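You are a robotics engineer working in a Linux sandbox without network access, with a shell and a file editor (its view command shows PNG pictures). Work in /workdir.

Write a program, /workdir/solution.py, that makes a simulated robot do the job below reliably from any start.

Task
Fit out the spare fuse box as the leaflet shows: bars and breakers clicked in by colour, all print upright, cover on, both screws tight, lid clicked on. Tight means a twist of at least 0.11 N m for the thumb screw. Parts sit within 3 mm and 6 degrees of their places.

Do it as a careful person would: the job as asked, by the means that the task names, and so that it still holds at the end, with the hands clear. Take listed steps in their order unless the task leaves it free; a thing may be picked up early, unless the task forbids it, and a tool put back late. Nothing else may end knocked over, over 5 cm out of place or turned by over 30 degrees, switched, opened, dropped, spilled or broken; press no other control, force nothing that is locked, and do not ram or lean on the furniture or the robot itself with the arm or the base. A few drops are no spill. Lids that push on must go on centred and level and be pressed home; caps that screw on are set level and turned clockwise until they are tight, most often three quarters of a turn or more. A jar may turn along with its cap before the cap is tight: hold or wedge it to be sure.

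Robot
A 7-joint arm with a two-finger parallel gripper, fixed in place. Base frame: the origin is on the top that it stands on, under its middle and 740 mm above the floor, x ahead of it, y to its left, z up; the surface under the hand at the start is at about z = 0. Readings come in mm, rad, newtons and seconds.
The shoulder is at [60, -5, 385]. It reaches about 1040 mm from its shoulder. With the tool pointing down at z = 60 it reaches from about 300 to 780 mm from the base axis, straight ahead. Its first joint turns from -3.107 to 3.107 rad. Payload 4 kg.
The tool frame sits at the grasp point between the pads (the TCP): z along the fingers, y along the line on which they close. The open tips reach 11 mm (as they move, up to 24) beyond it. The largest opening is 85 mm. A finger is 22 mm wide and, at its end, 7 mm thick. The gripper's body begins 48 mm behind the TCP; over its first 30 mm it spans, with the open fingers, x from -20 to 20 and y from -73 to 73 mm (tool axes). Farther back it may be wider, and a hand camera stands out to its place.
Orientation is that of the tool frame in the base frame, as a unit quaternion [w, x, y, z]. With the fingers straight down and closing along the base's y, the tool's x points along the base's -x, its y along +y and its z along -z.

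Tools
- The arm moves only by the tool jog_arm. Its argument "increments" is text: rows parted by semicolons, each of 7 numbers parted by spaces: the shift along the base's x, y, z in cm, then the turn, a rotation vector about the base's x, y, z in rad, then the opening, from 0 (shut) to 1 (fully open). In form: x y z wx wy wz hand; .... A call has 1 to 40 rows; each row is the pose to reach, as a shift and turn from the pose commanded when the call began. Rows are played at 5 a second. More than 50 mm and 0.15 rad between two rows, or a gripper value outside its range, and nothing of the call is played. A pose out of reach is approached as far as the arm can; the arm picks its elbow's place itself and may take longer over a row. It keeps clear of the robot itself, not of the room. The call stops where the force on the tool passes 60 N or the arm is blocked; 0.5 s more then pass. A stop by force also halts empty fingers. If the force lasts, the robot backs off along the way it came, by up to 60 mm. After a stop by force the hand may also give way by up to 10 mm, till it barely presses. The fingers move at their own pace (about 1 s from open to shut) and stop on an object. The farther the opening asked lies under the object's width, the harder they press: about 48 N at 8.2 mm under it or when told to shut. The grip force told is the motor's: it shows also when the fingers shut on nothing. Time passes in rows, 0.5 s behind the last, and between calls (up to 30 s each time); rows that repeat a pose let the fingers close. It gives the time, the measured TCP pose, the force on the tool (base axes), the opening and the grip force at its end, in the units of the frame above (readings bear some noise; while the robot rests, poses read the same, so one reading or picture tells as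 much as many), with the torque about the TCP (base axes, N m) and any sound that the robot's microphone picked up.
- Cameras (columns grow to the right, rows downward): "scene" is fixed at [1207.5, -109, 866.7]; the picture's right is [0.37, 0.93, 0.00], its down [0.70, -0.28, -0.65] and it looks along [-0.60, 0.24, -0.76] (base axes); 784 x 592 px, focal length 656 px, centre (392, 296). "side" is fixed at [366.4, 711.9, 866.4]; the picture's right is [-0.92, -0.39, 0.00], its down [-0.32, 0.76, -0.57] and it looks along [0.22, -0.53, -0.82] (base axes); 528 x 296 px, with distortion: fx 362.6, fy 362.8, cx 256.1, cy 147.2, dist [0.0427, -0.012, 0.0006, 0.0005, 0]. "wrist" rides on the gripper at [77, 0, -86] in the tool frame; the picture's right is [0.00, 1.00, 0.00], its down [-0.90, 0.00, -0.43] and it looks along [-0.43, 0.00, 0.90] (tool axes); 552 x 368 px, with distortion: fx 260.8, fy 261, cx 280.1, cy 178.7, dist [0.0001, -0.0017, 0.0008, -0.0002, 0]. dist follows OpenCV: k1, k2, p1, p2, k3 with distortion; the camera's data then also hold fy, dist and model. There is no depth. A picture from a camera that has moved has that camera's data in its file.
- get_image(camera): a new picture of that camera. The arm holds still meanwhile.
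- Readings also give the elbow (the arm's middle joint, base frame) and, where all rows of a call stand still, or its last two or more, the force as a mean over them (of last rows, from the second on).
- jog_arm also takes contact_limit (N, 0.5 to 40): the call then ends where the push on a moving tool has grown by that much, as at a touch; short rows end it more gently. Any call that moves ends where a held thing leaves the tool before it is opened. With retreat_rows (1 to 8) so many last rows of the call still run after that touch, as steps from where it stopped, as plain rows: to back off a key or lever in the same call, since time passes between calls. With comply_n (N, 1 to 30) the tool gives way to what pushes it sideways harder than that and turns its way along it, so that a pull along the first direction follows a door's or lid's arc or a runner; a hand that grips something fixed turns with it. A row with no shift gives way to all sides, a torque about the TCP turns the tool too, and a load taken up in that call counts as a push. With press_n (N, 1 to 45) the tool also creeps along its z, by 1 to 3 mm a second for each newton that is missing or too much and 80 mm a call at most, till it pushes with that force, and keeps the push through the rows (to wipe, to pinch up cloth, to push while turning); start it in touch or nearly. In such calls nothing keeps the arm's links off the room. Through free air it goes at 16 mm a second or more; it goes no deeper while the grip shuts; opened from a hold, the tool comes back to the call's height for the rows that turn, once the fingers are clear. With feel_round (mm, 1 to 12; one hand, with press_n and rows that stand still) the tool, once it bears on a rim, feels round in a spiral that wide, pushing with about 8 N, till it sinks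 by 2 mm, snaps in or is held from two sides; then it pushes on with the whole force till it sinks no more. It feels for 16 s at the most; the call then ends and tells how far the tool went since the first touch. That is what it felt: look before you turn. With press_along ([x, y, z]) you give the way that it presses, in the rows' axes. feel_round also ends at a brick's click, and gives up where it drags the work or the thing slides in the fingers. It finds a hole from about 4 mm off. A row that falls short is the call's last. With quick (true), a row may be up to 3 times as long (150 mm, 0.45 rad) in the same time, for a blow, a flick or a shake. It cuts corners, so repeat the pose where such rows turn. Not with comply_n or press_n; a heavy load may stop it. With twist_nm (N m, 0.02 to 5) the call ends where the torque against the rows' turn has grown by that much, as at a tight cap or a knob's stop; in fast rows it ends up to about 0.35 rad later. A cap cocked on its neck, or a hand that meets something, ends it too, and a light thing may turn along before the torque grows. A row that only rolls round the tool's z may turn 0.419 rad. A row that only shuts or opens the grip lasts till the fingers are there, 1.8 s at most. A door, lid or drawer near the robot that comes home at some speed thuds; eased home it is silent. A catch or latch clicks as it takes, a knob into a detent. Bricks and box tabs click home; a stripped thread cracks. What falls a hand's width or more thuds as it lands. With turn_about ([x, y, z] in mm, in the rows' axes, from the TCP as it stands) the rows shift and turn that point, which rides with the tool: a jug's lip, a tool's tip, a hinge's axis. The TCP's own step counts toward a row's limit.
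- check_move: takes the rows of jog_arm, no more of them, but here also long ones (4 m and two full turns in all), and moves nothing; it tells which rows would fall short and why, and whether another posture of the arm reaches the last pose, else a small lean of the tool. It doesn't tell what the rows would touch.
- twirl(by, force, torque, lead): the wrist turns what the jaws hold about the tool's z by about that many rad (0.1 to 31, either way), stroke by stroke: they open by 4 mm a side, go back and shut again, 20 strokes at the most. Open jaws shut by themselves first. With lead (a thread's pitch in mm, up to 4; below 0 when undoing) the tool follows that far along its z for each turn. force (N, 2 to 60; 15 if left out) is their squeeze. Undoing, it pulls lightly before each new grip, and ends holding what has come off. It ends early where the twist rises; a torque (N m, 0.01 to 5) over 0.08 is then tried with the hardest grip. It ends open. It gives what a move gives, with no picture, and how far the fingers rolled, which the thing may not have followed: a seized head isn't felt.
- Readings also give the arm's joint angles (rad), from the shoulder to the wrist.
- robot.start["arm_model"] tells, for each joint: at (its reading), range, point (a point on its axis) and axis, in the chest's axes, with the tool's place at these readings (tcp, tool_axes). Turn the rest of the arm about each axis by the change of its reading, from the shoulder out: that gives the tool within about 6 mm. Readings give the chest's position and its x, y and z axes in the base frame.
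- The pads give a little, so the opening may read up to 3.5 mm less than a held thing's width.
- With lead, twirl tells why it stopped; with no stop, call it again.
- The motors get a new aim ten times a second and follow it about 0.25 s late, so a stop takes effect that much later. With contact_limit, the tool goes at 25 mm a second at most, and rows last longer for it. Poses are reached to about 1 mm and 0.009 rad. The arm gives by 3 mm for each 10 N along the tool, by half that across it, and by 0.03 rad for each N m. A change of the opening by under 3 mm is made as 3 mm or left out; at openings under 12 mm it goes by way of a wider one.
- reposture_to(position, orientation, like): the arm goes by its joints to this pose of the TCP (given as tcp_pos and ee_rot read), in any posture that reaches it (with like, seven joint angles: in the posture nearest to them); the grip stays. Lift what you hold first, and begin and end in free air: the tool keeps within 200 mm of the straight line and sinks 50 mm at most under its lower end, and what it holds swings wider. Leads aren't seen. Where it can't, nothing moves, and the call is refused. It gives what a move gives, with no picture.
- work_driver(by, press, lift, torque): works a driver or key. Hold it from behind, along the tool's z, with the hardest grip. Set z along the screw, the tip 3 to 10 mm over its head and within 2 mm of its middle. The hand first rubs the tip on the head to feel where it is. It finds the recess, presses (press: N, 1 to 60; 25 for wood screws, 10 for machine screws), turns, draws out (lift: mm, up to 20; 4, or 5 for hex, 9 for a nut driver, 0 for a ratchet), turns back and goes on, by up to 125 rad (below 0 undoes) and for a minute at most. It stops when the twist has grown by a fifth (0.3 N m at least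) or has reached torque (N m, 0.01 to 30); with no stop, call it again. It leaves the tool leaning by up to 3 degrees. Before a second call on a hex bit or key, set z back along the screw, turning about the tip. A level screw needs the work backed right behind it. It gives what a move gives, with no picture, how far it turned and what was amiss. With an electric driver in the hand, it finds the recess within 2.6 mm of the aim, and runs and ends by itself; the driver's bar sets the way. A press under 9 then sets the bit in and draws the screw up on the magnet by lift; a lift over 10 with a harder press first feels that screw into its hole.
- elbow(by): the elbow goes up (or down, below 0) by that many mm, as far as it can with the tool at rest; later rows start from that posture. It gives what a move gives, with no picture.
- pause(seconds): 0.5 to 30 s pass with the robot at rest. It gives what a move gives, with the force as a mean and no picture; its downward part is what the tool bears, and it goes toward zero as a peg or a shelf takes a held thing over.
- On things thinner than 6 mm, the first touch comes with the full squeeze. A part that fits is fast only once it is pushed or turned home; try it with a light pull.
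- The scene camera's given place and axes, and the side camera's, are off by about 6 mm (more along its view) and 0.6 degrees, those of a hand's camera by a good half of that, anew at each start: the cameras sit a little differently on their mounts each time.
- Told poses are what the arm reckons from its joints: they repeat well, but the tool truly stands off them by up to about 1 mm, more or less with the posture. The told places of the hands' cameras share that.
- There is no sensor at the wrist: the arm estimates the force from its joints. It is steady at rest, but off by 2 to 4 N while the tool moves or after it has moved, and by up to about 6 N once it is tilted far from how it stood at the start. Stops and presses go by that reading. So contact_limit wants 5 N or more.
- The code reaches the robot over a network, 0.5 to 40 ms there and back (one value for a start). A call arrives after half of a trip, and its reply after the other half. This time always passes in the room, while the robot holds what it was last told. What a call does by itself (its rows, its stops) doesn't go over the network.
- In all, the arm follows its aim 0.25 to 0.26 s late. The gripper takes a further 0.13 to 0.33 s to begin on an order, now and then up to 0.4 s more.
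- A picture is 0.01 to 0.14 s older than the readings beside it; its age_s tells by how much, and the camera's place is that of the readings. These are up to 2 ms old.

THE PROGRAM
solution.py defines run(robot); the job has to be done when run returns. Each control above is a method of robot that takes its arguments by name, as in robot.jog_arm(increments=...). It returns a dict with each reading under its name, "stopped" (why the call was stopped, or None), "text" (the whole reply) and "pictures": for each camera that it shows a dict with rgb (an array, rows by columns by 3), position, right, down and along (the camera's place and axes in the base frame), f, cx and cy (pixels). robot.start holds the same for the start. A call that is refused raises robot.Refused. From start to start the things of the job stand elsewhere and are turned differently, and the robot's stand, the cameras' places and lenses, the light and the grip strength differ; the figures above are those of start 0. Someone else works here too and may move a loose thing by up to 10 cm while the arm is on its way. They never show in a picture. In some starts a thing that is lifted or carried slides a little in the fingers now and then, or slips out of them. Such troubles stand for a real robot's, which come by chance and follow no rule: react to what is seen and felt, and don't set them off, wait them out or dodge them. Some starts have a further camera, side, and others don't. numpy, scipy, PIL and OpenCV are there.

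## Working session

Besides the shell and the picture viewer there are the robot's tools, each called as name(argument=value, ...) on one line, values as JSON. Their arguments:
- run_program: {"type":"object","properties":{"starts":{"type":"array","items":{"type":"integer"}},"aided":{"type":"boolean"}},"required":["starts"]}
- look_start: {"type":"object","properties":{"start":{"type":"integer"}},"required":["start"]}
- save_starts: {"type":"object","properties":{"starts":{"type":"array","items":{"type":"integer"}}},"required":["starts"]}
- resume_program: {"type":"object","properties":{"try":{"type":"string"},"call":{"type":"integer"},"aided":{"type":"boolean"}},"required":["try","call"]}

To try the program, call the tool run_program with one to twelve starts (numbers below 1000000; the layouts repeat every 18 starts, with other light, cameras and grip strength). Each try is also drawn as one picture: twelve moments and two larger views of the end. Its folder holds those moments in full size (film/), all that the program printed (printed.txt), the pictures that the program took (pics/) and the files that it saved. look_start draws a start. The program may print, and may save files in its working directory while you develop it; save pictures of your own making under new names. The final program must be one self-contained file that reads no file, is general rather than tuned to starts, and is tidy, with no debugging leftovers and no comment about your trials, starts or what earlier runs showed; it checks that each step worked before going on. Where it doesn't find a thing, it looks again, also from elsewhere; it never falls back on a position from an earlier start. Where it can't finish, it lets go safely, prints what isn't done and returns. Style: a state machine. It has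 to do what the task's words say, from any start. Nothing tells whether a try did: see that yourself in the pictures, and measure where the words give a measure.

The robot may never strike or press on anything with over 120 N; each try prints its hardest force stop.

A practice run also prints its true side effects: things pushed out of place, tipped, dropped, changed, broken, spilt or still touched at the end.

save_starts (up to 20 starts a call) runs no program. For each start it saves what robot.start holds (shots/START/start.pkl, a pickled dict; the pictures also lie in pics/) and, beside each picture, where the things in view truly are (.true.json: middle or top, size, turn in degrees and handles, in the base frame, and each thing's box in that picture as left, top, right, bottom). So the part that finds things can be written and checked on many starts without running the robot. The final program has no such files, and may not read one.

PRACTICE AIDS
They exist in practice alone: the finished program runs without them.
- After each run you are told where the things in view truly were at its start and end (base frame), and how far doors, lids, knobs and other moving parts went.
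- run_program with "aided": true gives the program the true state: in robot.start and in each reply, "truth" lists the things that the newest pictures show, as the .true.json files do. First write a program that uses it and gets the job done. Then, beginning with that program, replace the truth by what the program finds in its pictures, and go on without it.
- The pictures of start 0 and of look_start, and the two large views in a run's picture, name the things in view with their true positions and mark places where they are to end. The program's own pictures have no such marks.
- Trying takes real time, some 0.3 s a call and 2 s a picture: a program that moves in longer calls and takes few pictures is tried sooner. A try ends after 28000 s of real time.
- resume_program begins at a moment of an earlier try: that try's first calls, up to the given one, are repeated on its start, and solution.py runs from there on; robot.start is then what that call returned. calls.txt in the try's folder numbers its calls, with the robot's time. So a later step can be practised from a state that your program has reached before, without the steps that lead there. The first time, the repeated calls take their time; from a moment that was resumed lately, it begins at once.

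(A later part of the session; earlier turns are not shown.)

View /workdir/v/a.png

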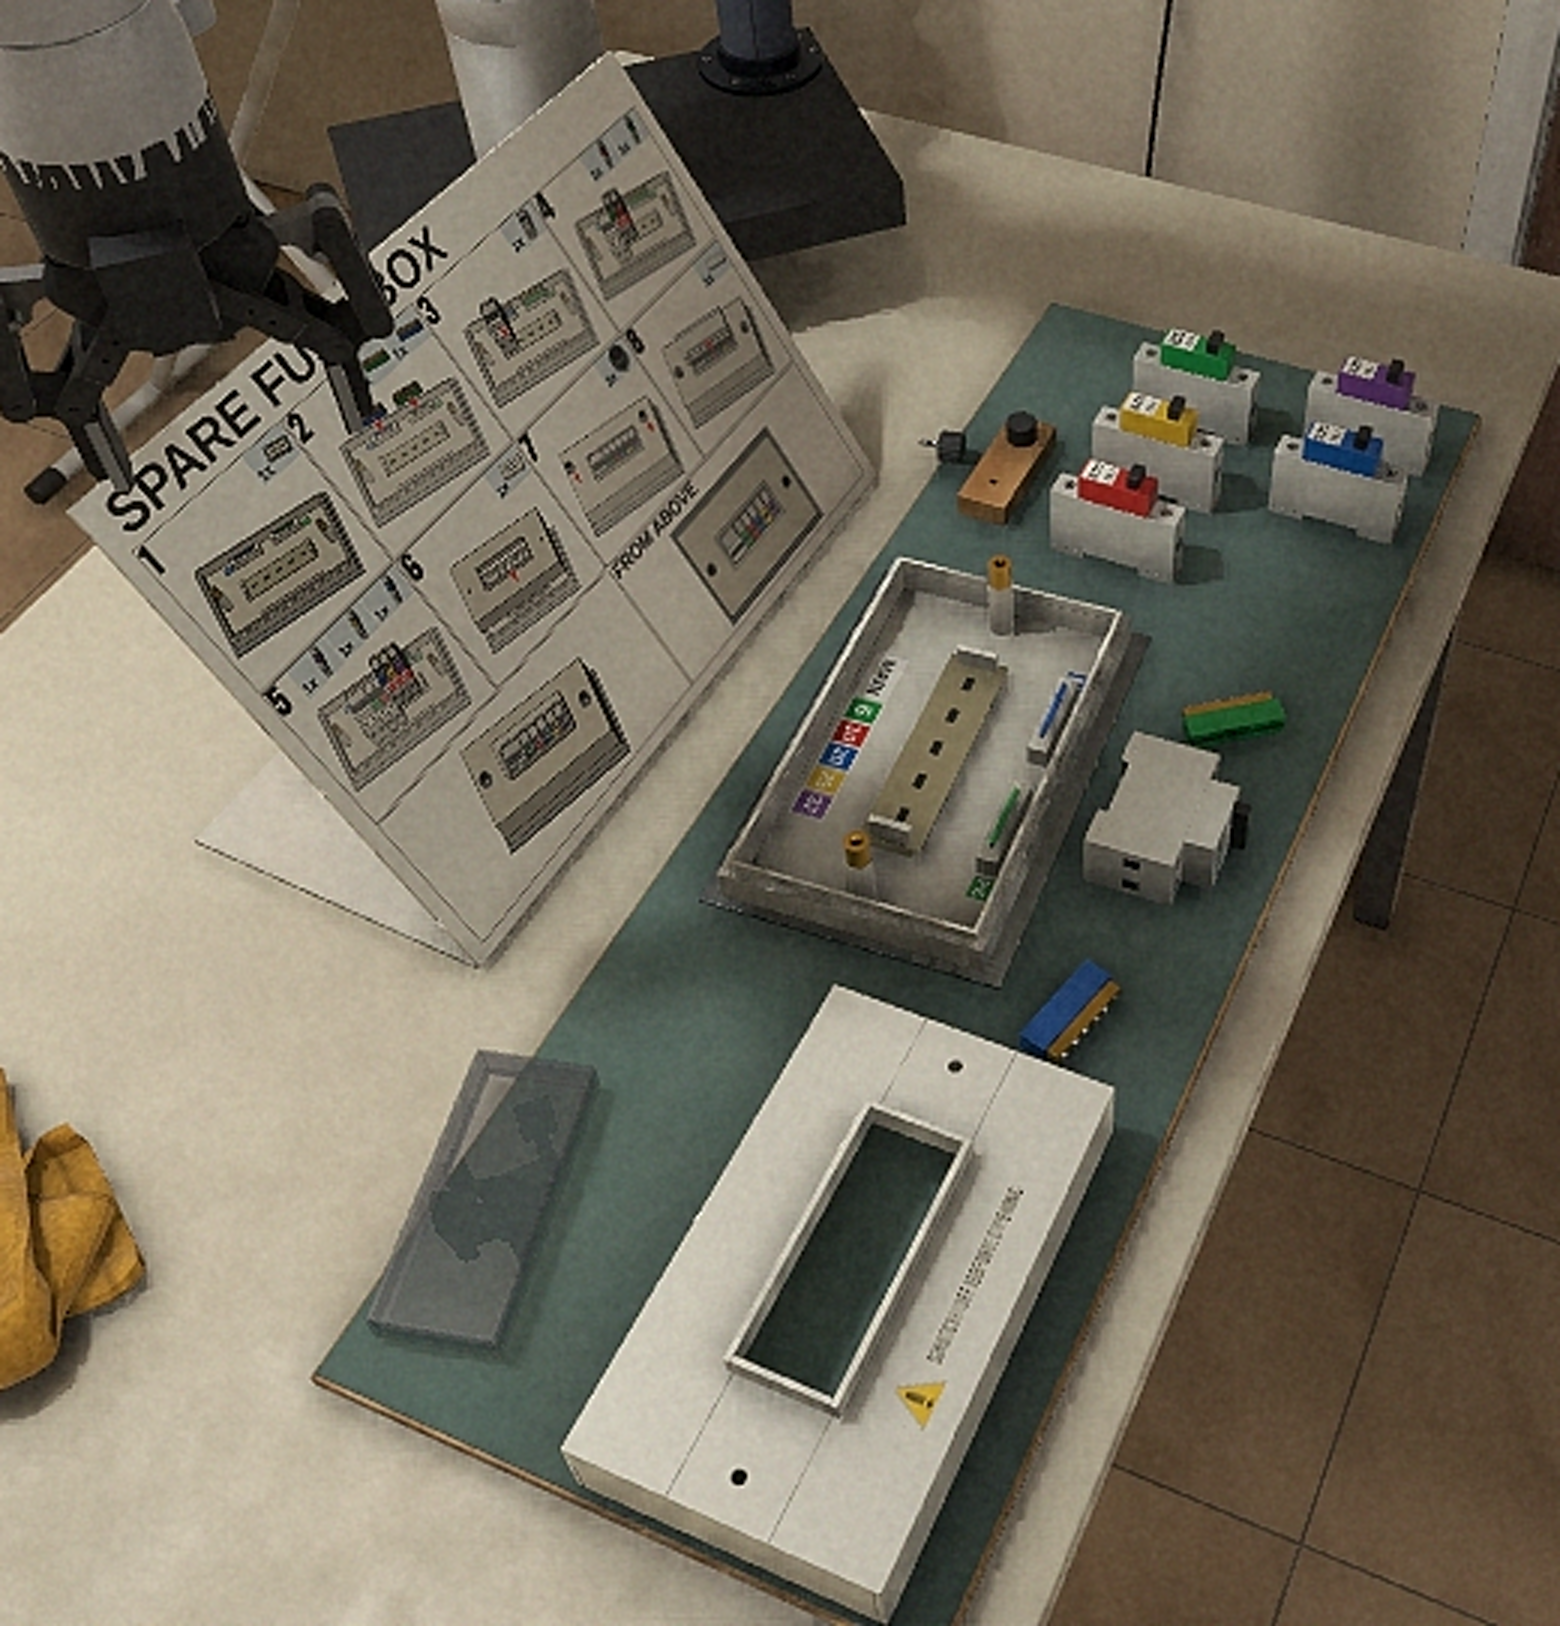

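View /workdir/v/sheet0.png

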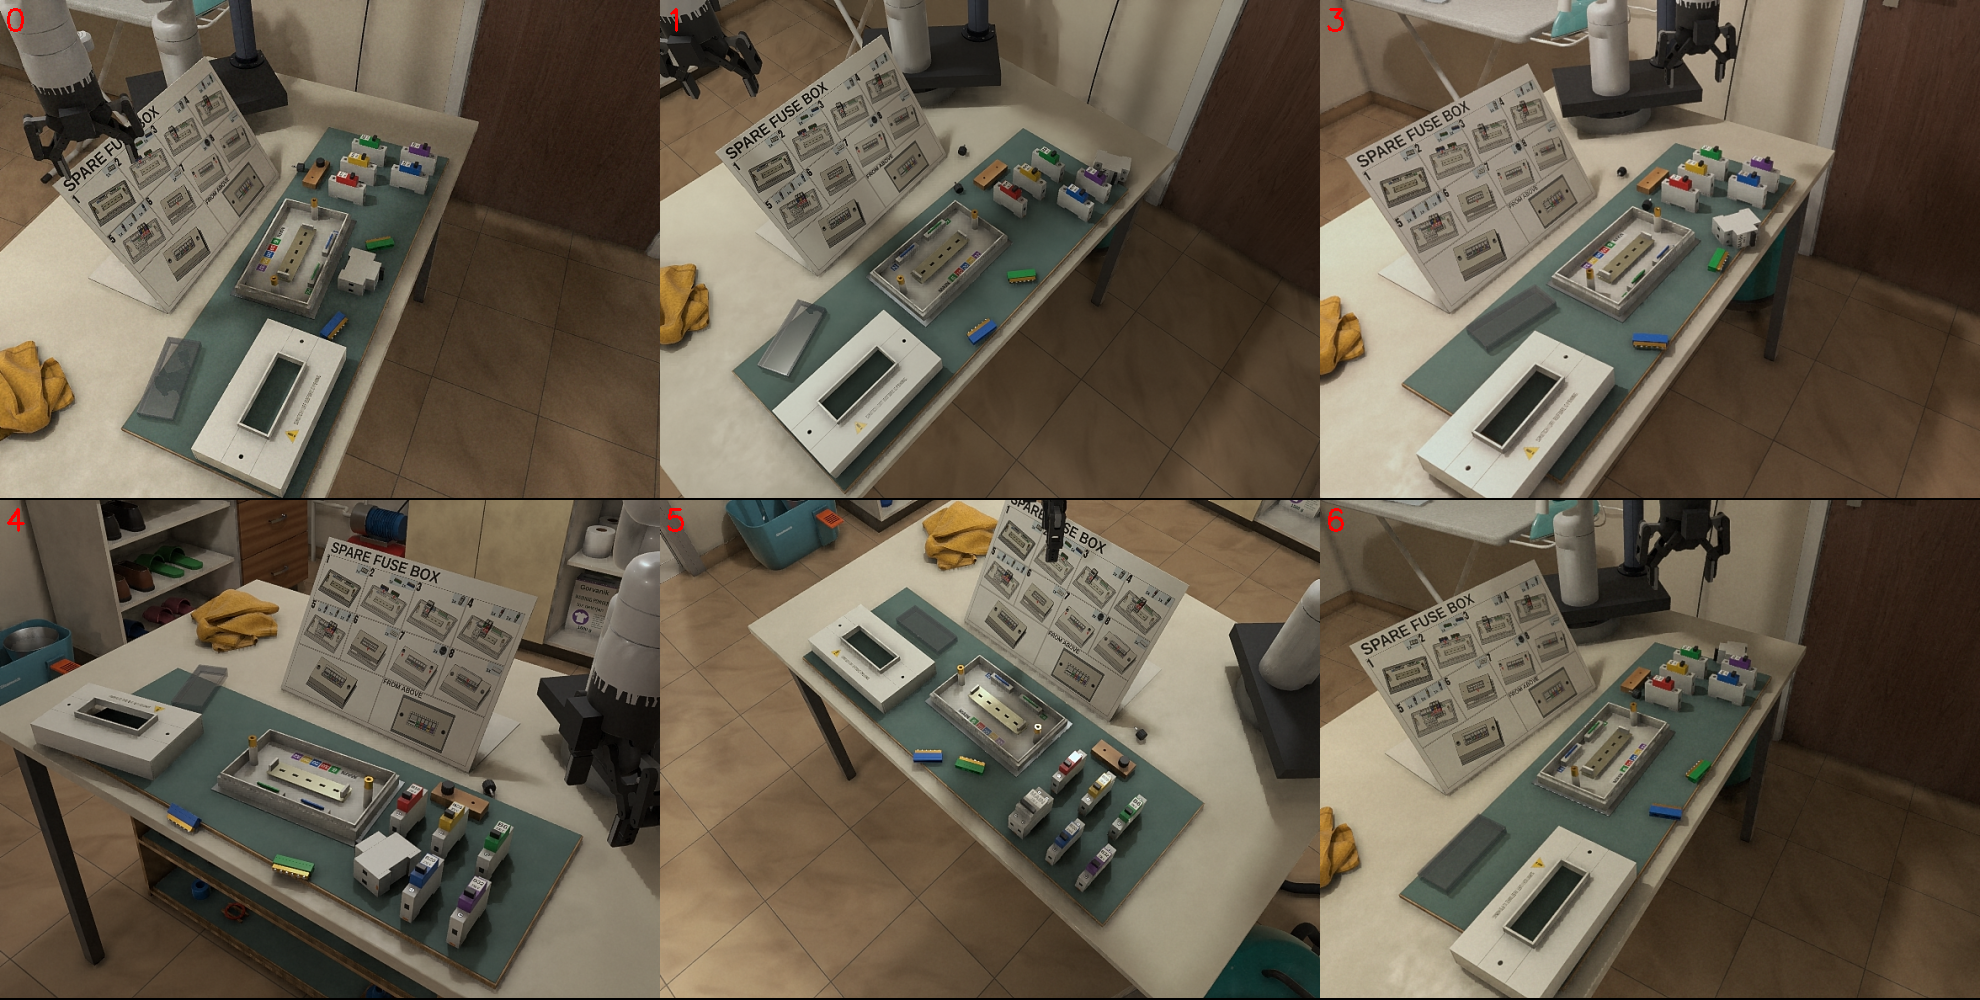

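View /workdir/v/sheet1.png

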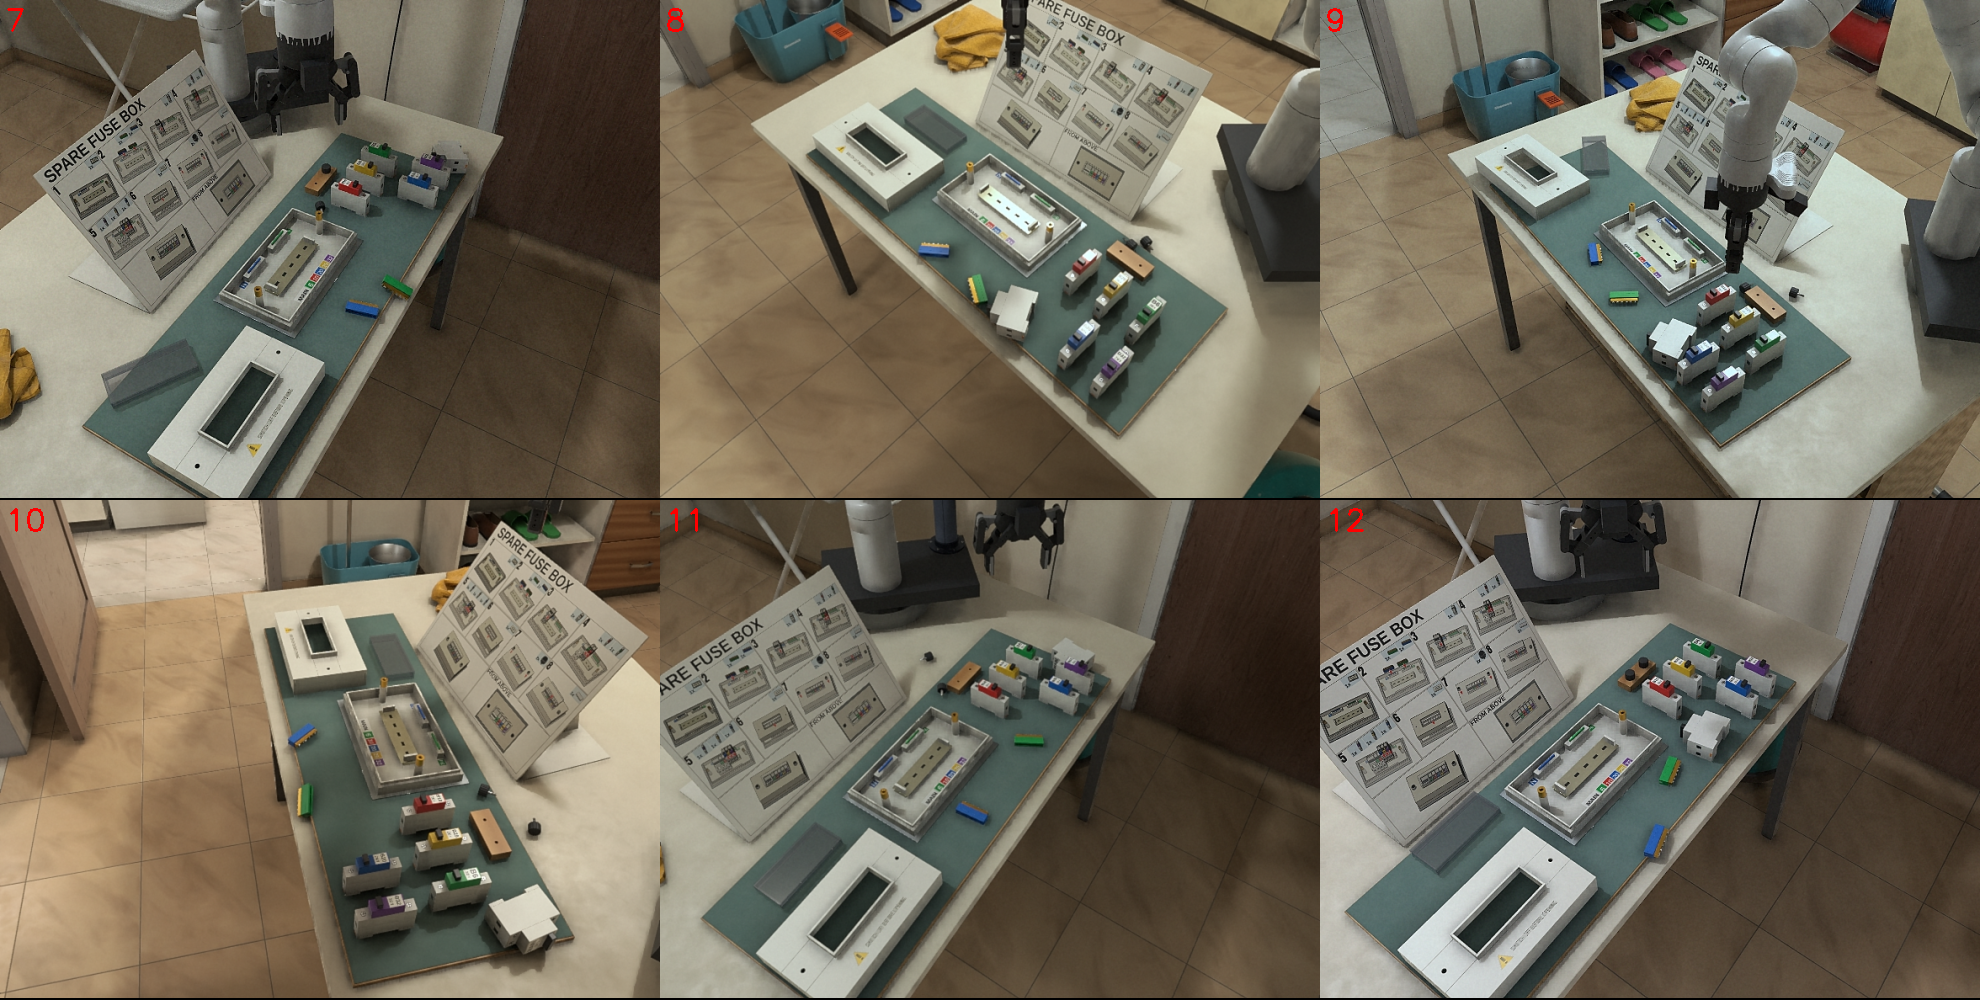

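View /workdir/v/sheet2.png

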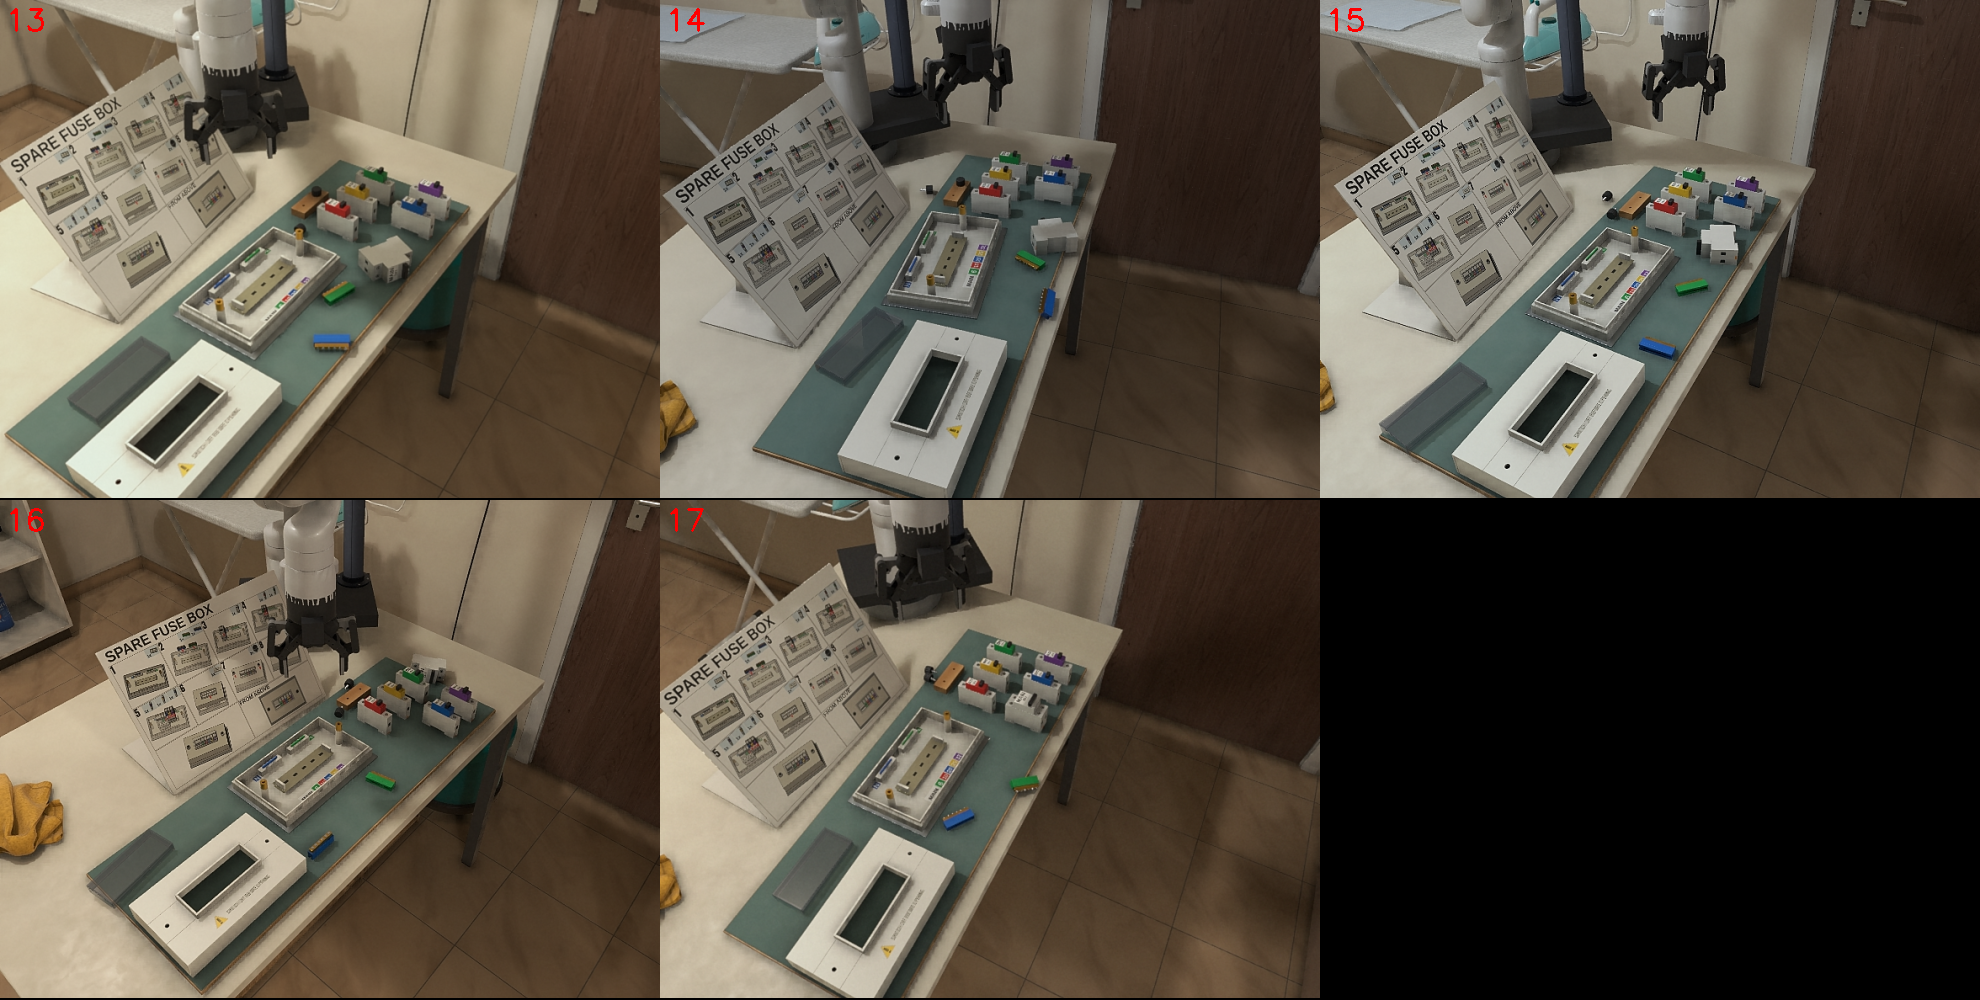

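look_start(start=4)

```text
clock: 0.0
tcp_pos: [308.6, 357.9, 263.0]
ee_rot: [0.001, 0.001, 1.0, 0.0]
force: [0.0, 0.0, 0.0]
torque: [0.0, 0.0, 0.0]
gripper_width: 85.3
grasp_force: 0.1
joint angles: [0.833, 0.466, -0.183, 1.759, 0.103, 0.925, 2.082]
elbow: [191.1, 135.0, 760.9]
chest position: [0.0, 0.1, 384.8]
chest axes: [[1.0, 0.0002, 0.0], [-0.0002, 1.0, 0.0], [0.0, 0.0, 1.0]]
pictures: runs/002_start4/pics/000_scene.png, runs/002_start4/pics/000_wrist.png, runs/002_start4/pics/000_side.png
```

View /workdir/runs/002_start4/pics/000_scene.png

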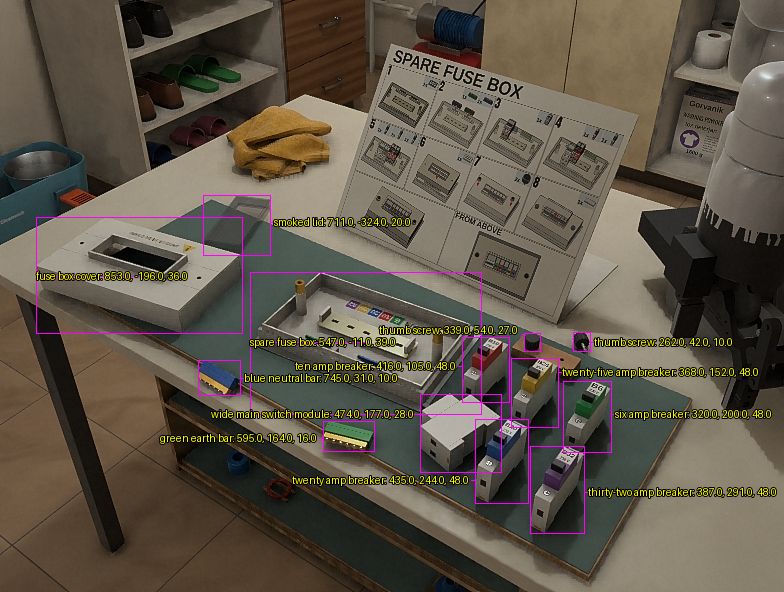

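```bash
cd /workdir; ls -R runs | head -30; which gcc g++ cc clang; python3 --version; pip list 2>/dev/null | head -50
```

```text
runs:
002_start4

runs/002_start4:
pics

runs/002_start4/pics:
000_scene.json
000_scene.png
000_side.json
000_side.png
000_wrist.json
000_wrist.png
Python 3.13.15which: no gcc in (/usr/local/sbin:/usr/local/bin:/usr/sbin:/usr/bin:/sbin:/bin)
which: no g++ in (/usr/local/sbin:/usr/local/bin:/usr/sbin:/usr/bin:/sbin:/bin)
which: no cc in (/usr/local/sbin:/usr/local/bin:/usr/sbin:/usr/bin:/sbin:/bin)
which: no clang in (/usr/local/sbin:/usr/local/bin:/usr/sbin:/usr/bin:/sbin:/bin)
```

```bash
cd /workdir; mkdir -p dev; cat > dev/base0.py <<'E'
import numpy as np, cv2, pickle, time, os
from scipy.spatial.transform import Rotation as Rot
def Rz(a): return Rot.from_rotvec([0,0,a]).as_matrix()
def Ry(a): return Rot.from_rotvec([0,a,0]).as_matrix()
def Rx(a): return Rot.from_rotvec([a,0,0]).as_matrix()
DOWN=np.diag([-1.,1,-1])
def qR(q): return Rot.from_quat([q[1],q[2],q[3],q[0]]).as_matrix()
def Rq(R):
    q=Rot.from_matrix(R).as_quat(); return [float(q[3]),float(q[0]),float(q[1]),float(q[2])]
rad=np.radians
class A:
    def __init__(s,robot):
        s.r=robot; s.last=robot.start
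        s.p=np.array(s.last['tcp_pos']); s.R=qR(s.last['ee_rot']); s.g=min(1,s.last['gripper_width']/85); s.n=0
    def rows(s,p,R,g,step=40,ang=0.12):
        w=Rot.from_matrix(R@s.R.T).as_rotvec(); d=np.array(p)-s.p
        n=max(1,int(np.ceil(max(np.linalg.norm(d)/step,np.linalg.norm(w)/ang))))
        return [(d*k/n,w*k/n,g) for k in range(1,n+1)]
    def txt(s,rows): return '; '.join(' '.join('%.4f'%v for v in [*(d/10),*w,g]) for d,w,g in rows)
    def go(s,p=None,R=None,g=None,step=40,ang=0.12,hold=0,quiet=True,**kw):
        p=s.p if p is None else np.array(p,float); R=s.R if R is None else R; g=s.g if g is None else g
        rows=s.rows(p,R,g,step,ang); rows+= [rows[-1]]*hold
        t=time.time()
        r=s.r.jog_arm(increments=s.txt(rows),**kw); s.last=r
        s.g=g
        if r['stopped']: s.p=np.array(r['tcp_pos']); s.R=qR(r['ee_rot'])
        else: s.p=p; s.R=R
        e=np.array(r['tcp_pos'])-p; ea=np.linalg.norm(Rot.from_matrix(qR(r['ee_rot'])@R.T).as_rotvec())
        print('go',np.round(p,1),'err',np.round(e,1),round(ea,3),'stop',r['stopped'],'F',r['force'],'w',r['gripper_width'],r['grasp_force'],'q',r['joint angles'],'t',r['clock'],round(time.time()-t,2))
        if not quiet: print(r['text'],list(r.keys()),list(r.get('pictures',{}).keys()))
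        return r
    def snap(s,name,cam='wrist'):
        r=s.r.get_image(camera=cam)
        pickle.dump(r,open(f'{name}.pkl','wb')); return r
    def look(s,name,target,dist,az,el,roll=0):
        """camera looks at target along azimuth az, el degrees below level"""
        a=np.array([np.cos(rad(az))*np.cos(rad(el)),np.sin(rad(az))*np.cos(rad(el)),-np.sin(rad(el))])
        R=Rz(rad(az))@Ry(-rad(90-el-25.5))@DOWN
        c=np.array(target)-dist*a
        p=c-R@np.array([77,0,-86.])
        s.go(p,R,hold=1); return s.snap(name)
E
cat > dev/e1.py <<'E'
def run(robot):
    a=A(robot)
    print([m for m in dir(robot) if not m.startswith('_')])
    print(robot.start.get('truth'))
    a.go(a.p+[0,0,100],quiet=False)
    print(robot.check_move(increments='40 0 -30 0 0 0 1; 0 0 0 0 0 3 1'))
    a.go([620,100,380])
    r=a.snap('s0'); print(r['text'],list(r.keys()))
    a.look('box_top',[615,21,20],230,45,88)
    a.look('box_top2',[615,21,20],330,45,88)
    a.look('box_a',[615,21,20],230,0,65)
    a.go(a.p+[0,0,100])
    a.go([620,100,330],Rz(rad(-60))@DOWN)
    L=np.array([470,-171,133.])+[68*0.0,68*0.0,0]
    u=np.array([np.cos(rad(136)),np.sin(rad(136)),0])
    a.look('leaf0',L+[20,20,0],330,-134,35)
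    for i,(du,dz) in enumerate([(-110,60),(0,60),(110,60),(110,-50),(0,-50),(-110,-50)]):
        c=L+u*du+[0,0,dz]+np.array([0.72,0.69,0])*(20-0.5*dz)
        a.look('leaf%d'%(i+1),c,190,-134,35 if dz>0 else 48)
    a.go(a.p+[50,50,100])
E
cat dev/base0.py dev/e1.py > solution.py
```

```text
(no output)
```

run_program(starts=[5], aided=true)

```text
start 5: the program ran to its end; ended at 23 s after 27 calls; force stops 0; side effects: none; picture: runs/003_start5/film.png
truly, at the start (base frame, mm): spare fuse box middle [615.0, 21.0, 39.0], turned 135.0 degrees; fuse box cover middle [884.0, -120.0, 36.0], turned 135.0 degrees; blue neutral bar middle [754.0, 125.0, 16.0], turned -1.0 degrees; green earth bar middle [671.0, 148.0, 16.0], turned -19.0 degrees; wide main switch module middle [562.0, 258.0, 48.0], turned 135.0 degrees; six amp breaker middle [391.0, 271.0, 48.0], turned 135.0 degrees; ten amp breaker middle [486.0, 175.0, 48.0], turned 135.0 degrees; twenty amp breaker middle [506.0, 315.0, 48.0], turned 135.0 degrees; twenty-five amp breaker middle [439.0, 223.0, 48.0], turned 135.0 degrees; thirty-two amp breaker middle [458.0, 362.0, 48.0], turned 135.0 degrees; thumb screw middle [331.0, 75.0, 10.0], turned 31.0 degrees; thumb screw middle [379.0, 156.0, 27.0], turned 135.0 degrees; smoked lid middle [771.0, -205.0, 20.0], turned 135.0 degrees; fuse box leaflet middle [470.0, -171.0, 133.0], turned 136.0 degrees; fuse box board middle [640.0, 46.0, 13.0], turned 135.0 degrees
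truly, at the end (base frame, mm): spare fuse box middle [615.0, 21.0, 39.0], turned 135.0 degrees; fuse box cover middle [884.0, -120.0, 36.0], turned 135.0 degrees; blue neutral bar middle [754.0, 125.0, 16.0], turned -1.0 degrees; green earth bar middle [671.0, 148.0, 16.0], turned -19.0 degrees; wide main switch module middle [562.0, 258.0, 48.0], turned 135.0 degrees; six amp breaker middle [391.0, 271.0, 48.0], turned 135.0 degrees; ten amp breaker middle [486.0, 175.0, 48.0], turned 135.0 degrees; twenty amp breaker middle [506.0, 315.0, 48.0], turned 135.0 degrees; twenty-five amp breaker middle [439.0, 223.0, 48.0], turned 135.0 degrees; thirty-two amp breaker middle [458.0, 362.0, 48.0], turned 135.0 degrees; thumb screw middle [331.0, 75.0, 10.0], turned 31.0 degrees; thumb screw middle [379.0, 156.0, 27.0], turned 135.0 degrees; smoked lid middle [771.0, -205.0, 20.0], turned 135.0 degrees; fuse box board middle [640.0, 46.0, 13.0], turned 135.0 degrees; fuse box leaflet middle [470.0, -171.0, 133.0], turned 136.0 degrees
 [141.0, 60.0, 20.0], 'yaw': 135.0, 'tilt': 0, 'foot_top_z': [10.0, 30.0]}, {'name': 'fuse box leaflet', 'centre': [470.0, -171.0, 133.0], 'size': [420.0, 193.0, 265.0], 'yaw': 136.0, 'tilt': 0, 'foot_top_z': [0.0, 265.0]}], 'pictures': {}}
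go [620. 100. 380.] err [ 0.2  0.2 -0.8] 0.007 stop None F [-0.2, 0.1, 0.3] w 85.3 0.0 q [0.487, 0.709, 0.693, 1.025, -0.424, 1.541, -3.051] t 3.1 1.26
taken ['stopped', 'text', 'taken', 'truth', 'pictures']
go [635.   41.  140.3] err [ 0.8 -0.  -0.4] 0.002 stop None F [-2.7, 0.4, 2.4] w 85.3 0.1 q [0.367, 1.197, 0.532, 0.829, -0.23, 1.508, -2.377] t 5.4 1.38
go [632.5  38.5 240.2] err [-0.  -0.2  0.5] 0.003 stop None F [-0.1, 1.8, 1.9] w 85.3 0.1 q [0.36, 1.075, 0.553, 0.761, -0.197, 1.684, -2.349] t 6.8 0.89
go [594.   21.  141.8] err [ 0.6  0.3 -0.1] 0.004 stop None F [1.2, -0.3, 1.6] w 85.3 0.2 q [0.377, 0.892, 0.595, 1.52, -0.574, 0.92, -2.737] t 9.1 1.65
go [594.   21.  241.8] err [-0.1  0.   0.1] 0.005 stop None F [1.1, 1.9, 1.4] w 85.3 0.1 q [0.415, 0.752, 0.674, 1.436, -0.483, 1.133, -2.803] t 10.3 0.81
go [620. 100. 330.] err [-10.7 -32.6 -37.3] 0.433 stop None F [0.4, -0.5, 1.3] w 85.3 0.0 q [0.674, 1.367, 2.011, 1.299, -1.477, 2.047, -3.061] t 12.7 1.71
go [601.8 -35.2 285.3] err [  6.4 102.1   7.7] 1.781 stop None F [-1.0, -1.9, 1.7] w 85.3 0.0 q [0.675, 1.365, 2.011, 1.304, -1.475, 2.047, -3.058] t 13.4 0.78
go [ 574.1 -221.   265. ] err [  6.4 101.6   8.1] 1.78 stop None F [0.5, -0.7, 0.5] w 85.3 0.1 q [0.419, 1.222, 1.74, 1.415, -1.243, 1.78, -2.691] t 15.2 1.24
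go [ 494.9 -144.6  265. ] err [  6.2 102.2   7.6] 1.78 stop None F [0.0, 0.3, 1.3] w 85.3 0.1 q [0.689, 1.201, 1.84, 1.749, -1.147, 1.751, -2.604] t 16.5 0.96
go [415.8 -68.2 265. ] err [  5.9 102.5   7.9] 1.782 stop None F [0.3, -0.8, 1.2] w 85.3 0.1 q [0.967, 1.208, 1.977, 2.002, -1.058, 1.759, -2.595] t 17.9 1.09
go [443.3 -42.8 163.6] err [  5.8 101.2   8.2] 1.783 stop None F [-0.3, 0.1, 0.6] w 85.3 0.1 q [0.906, 1.321, 1.749, 2.206, -1.452, 1.677, -2.44] t 19.2 1.02
go [ 522.5 -119.2  163.6] err [  5.7 101.7   7.5] 1.783 stop None F [-0.2, -1.0, 1.4] w 85.3 0.2 q [0.639, 1.332, 1.667, 1.93, -1.504, 1.691, -2.463] t 20.6 1.03
go [ 601.6 -195.6  163.6] err [  6.  101.5   7.8] 1.783 stop None F [1.8, 1.9, 2.0] w 85.3 0.1 q [0.396, 1.353, 1.606, 1.585, -1.552, 1.696, -2.573] t 21.9 0.97
go [ 651.6 -145.6  263.6] err [  6.7 102.1   7.9] 1.782 stop None F [1.2, -0.1, 0.8] w 85.3 0.0 q [0.435, 1.187, 1.62, 1.321, -1.428, 1.742, -2.864] t 23.4 1.15
```

```bash
cd /workdir; ls runs/003_start5 runs/003_start5/pics; cat runs/003_start5/calls.txt | cut -c1-200 | head -20; sed -e 's/\[{.*}\]/TRUTH/' runs/003_start5/printed.txt | cut -c1-900 | head -30
```

```text
runs/003_start5:
box_a.pkl
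box_top.pkl
box_top2.pkl
calls.txt
film
film.png
leaf0.pkl
leaf1.pkl
leaf2.pkl
leaf3.pkl
leaf4.pkl
leaf5.pkl
leaf6.pkl
pics
printed.txt
s0.pkl
solution.py

runs/003_start5/pics:
000_scene.json
000_scene.png
000_side.json
000_side.png
000_wrist.json
000_wrist.png
004_wrist.json
004_wrist.png
007_wrist.json
007_wrist.png
009_wrist.json
009_wrist.png
011_wrist.json
011_wrist.png
016_wrist.json
016_wrist.png
018_wrist.json
018_wrist.png
020_wrist.json
020_wrist.png
023_wrist.json
023_wrist.png
025_wrist.json
025_wrist.png
027_wrist.json
027_wrist.png
029_wrist.json
029_wrist.png
1 1.1 s jog_arm
2 1.2 s check_move
3 3.1 s jog_arm
4 3.1 s get_image
5 5.4 s jog_arm
6 5.5 s get_image
7 6.8 s jog_arm
8 6.8 s get_image
9 9.1 s jog_arm
10 9.2 s get_image
11 10.3 s jog_arm
12 12.7 s jog_arm
13 13.4 s jog_arm
14 13.4 s get_image
15 15.2 s jog_arm
16 15.2 s get_image
17 16.5 s jog_arm
18 16.5 s get_image
19 17.9 s jog_arm
20 17.9 s get_image
['Refused', 'start']
TRUTH
go [ 518.7 -160.5  389.8] err [-0.4  0.   0.3] 0.002 stop None F [-0.6, 0.4, 3.1] w 85.3 0.1 q [0.119, 0.497, 0.756, 1.365, -0.339, 1.408, -2.51] t 1.1 0.76
clock: 1.1
tcp_pos: [518.3, -160.5, 390.1]
ee_rot: [0.0, -0.001, 1.0, 0.0]
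force: [-0.6, 0.4, 3.1]
torque: [0.06, 0.08, -0.19]
gripper_width: 85.3
grasp_force: 0.1
joint angles: [0.119, 0.497, 0.756, 1.365, -0.339, 1.408, -2.51]
elbow: [264.0, 16.9, 752.0]
joints allow a turn about the tool's z of: [1.047, -6.283]
chest position: [-0.1, 0.1, 384.8]
chest axes: [[1.0, 0.0, 0.0], [0.0, 1.0, 0.0], [0.0, 0.0, 1.0]] ['stopped', 'text', 'clock', 'tcp_pos', 'ee_rot', 'force', 'torque', 'gripper_width', 'grasp_force', 'joint angles', 'elbow', "joints allow a turn about the tool's z of", 'chest position', 'chest axes', 'truth', 'pictures'] []
{'stopped': None, 'text': 'would fall short: row 1, 2 (row 1: joint 4 at its end (1 is at the shoulder); short by 188.0 mm and 0.0 rad; another posture of the arm reaches the last pose)', 'would fall short': 'row 1, 2 (row 1: joint 4 at its end (1 is at the shoulder); short by 188.0 mm and 0.0 rad; another posture of the arm reaches the last pose)', 'truth': TRUTH, 'pictures': {}}
go [620. 100. 380.] err [ 0.2  0.2 -0.8] 0.007 stop None F [-0.2, 0.1, 0.3] w 85.3 0.0 q [0.487, 0.709, 0.693, 1.025, -0.424, 1.541, -3.051] t 3.1 1.26
taken ['stopped', 'text', 'taken', 'truth', 'pictures']
go [635.   41.  140.3] err [ 0.8 -0.  -0.4] 0.002 stop None F [-2.7, 0.4, 2.4] w 85.3 0.1 q [0.367, 1.197, 0.532, 0.829, -0.23, 1.508, -2.377] t 5.4 1.38
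go [632.5  38.5 240.2] err [-0.  -0.2  0.5] 0.003 stop None F [-0.1, 1.8, 1.9] w 85.3 0.1 q [0.36, 1.075, 0.553, 0.761, -0.197, 1.684, -2.349] t 6.8 0.89
go [594.   21.  141.8] err [ 0.6  0.3 -0.1] 0.004 stop None F [1.2, -0.3, 1.6] w 85.3 0.2 q [0.377, 0.892, 0.595, 1.52, -0.574, 0.92, -2.737] t 9.1 1.65
go [594.   21.  241.8] err [-0.1  0.   0.1] 0.005 stop None F [1.1, 1.9, 1.4] w 85.3 0.1 q [0.415, 0.752, 0.674, 1.436, -0.483, 1.133, -2.803] t 10.3 0.81
go [620. 100. 330.] err [-10.7 -32.6 -37.3] 0.433 stop None F [0.4, -0.5, 1.3] w 85.3 0.0 q [0.674, 1.367, 2.011, 1.299, -1.477, 2.047, -3.061] t 12.7 1.71
go [601.8 -35.2 285.3] err [  6.4 102.1   7.7] 1.781 stop None F [-1.0, -1.9, 1.7] w 85.3 0.0 q [0.675, 1.365, 2.011, 1.304, -1.475, 2.047, -3.058] t 13.4 0.78
go [ 574.1 -221.   265. ] err [  6.4 101.6   8.1] 1.78 stop None F [0.5, -0.7, 0.5] w 85.3 0.1 q [0.419, 1.222, 1.74, 1.415, -1.243, 1.78, -2.691] t 15.2 1.24
go [ 494.9 -144.6  265. ] err [  6.2 102.2   7.6] 1.78 stop None F [0.0, 0.3, 1.3] w 85.3 0.1 q [0.689, 1.201, 1.84, 1.749, -1.147, 1.751, -2.604] t 16.5 0.96
go [415.8 -68.2 265. ] err [  5.9 102.5   7.9] 1.782 stop None F [0.3, -0.8, 1.2] w 85.3 0.1 q [0.967, 1.208, 1.977, 2.002, -1.058, 1.759, -2.595] t 17.9 1.09
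go [443.3 -42.8 163.6] err [  5.8 101.2   8.2] 1.783 stop None F [-0.3, 0.1, 0.6] w 85.3 0.1 q [0.906, 1.321, 1.749, 2.206, -1.452, 1.677, -2.44] t 19.2 1.02
go [ 522.5 -119.2  163.6] err [  5.7 101.7   7.5] 1.783 stop None F [-0.2, -1.0, 1.4] w 85.3 0.2 q [0.639, 1.332, 1.667, 1.93, -1.504, 1.691, -2.463] t 20.6 1.03
go [ 601.6 -195.6  163.6] err [  6.  101.5   7.8] 1.783 stop None F [1.8, 1.9, 2.0] w 85.3 0.1 q [0.396, 1.353, 1.606, 1.585, -1.552, 1.696, -2.573] t 21.9 0.97
```

```bash
cd /workdir; cat > dev/mont.py <<'E'
import sys,cv2,numpy as np
# usage: mont.py out scale cols files...
out,k,cols=sys.argv[1],float(sys.argv[2]),int(sys.argv[3])
ims=[]
for f in sys.argv[4:]:
    im=cv2.imread(f); im=cv2.resize(im,None,fx=k,fy=k,interpolation=cv2.INTER_CUBIC if k>1 else cv2.INTER_AREA)
    cv2.putText(im,f.split('/')[-1][:-4],(5,18),0,0.6,(0,0,255),2); ims.append(im)
h=max(i.shape[0] for i in ims); w=max(i.shape[1] for i in ims)
ims=[cv2.copyMakeBorder(i,0,h-i.shape[0],0,w-i.shape[1],0) for i in ims]
while len(ims)%cols: ims.append(ims[0]*0)
cv2.imwrite(out,np.vstack([np.hstack(ims[i:i+cols]) for i in range(0,len(ims),cols)]))
E
python3 dev/mont.py v/a.png 3 1 runs/003_start5/pics/007_wrist.png
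```

```text
(no output)
```

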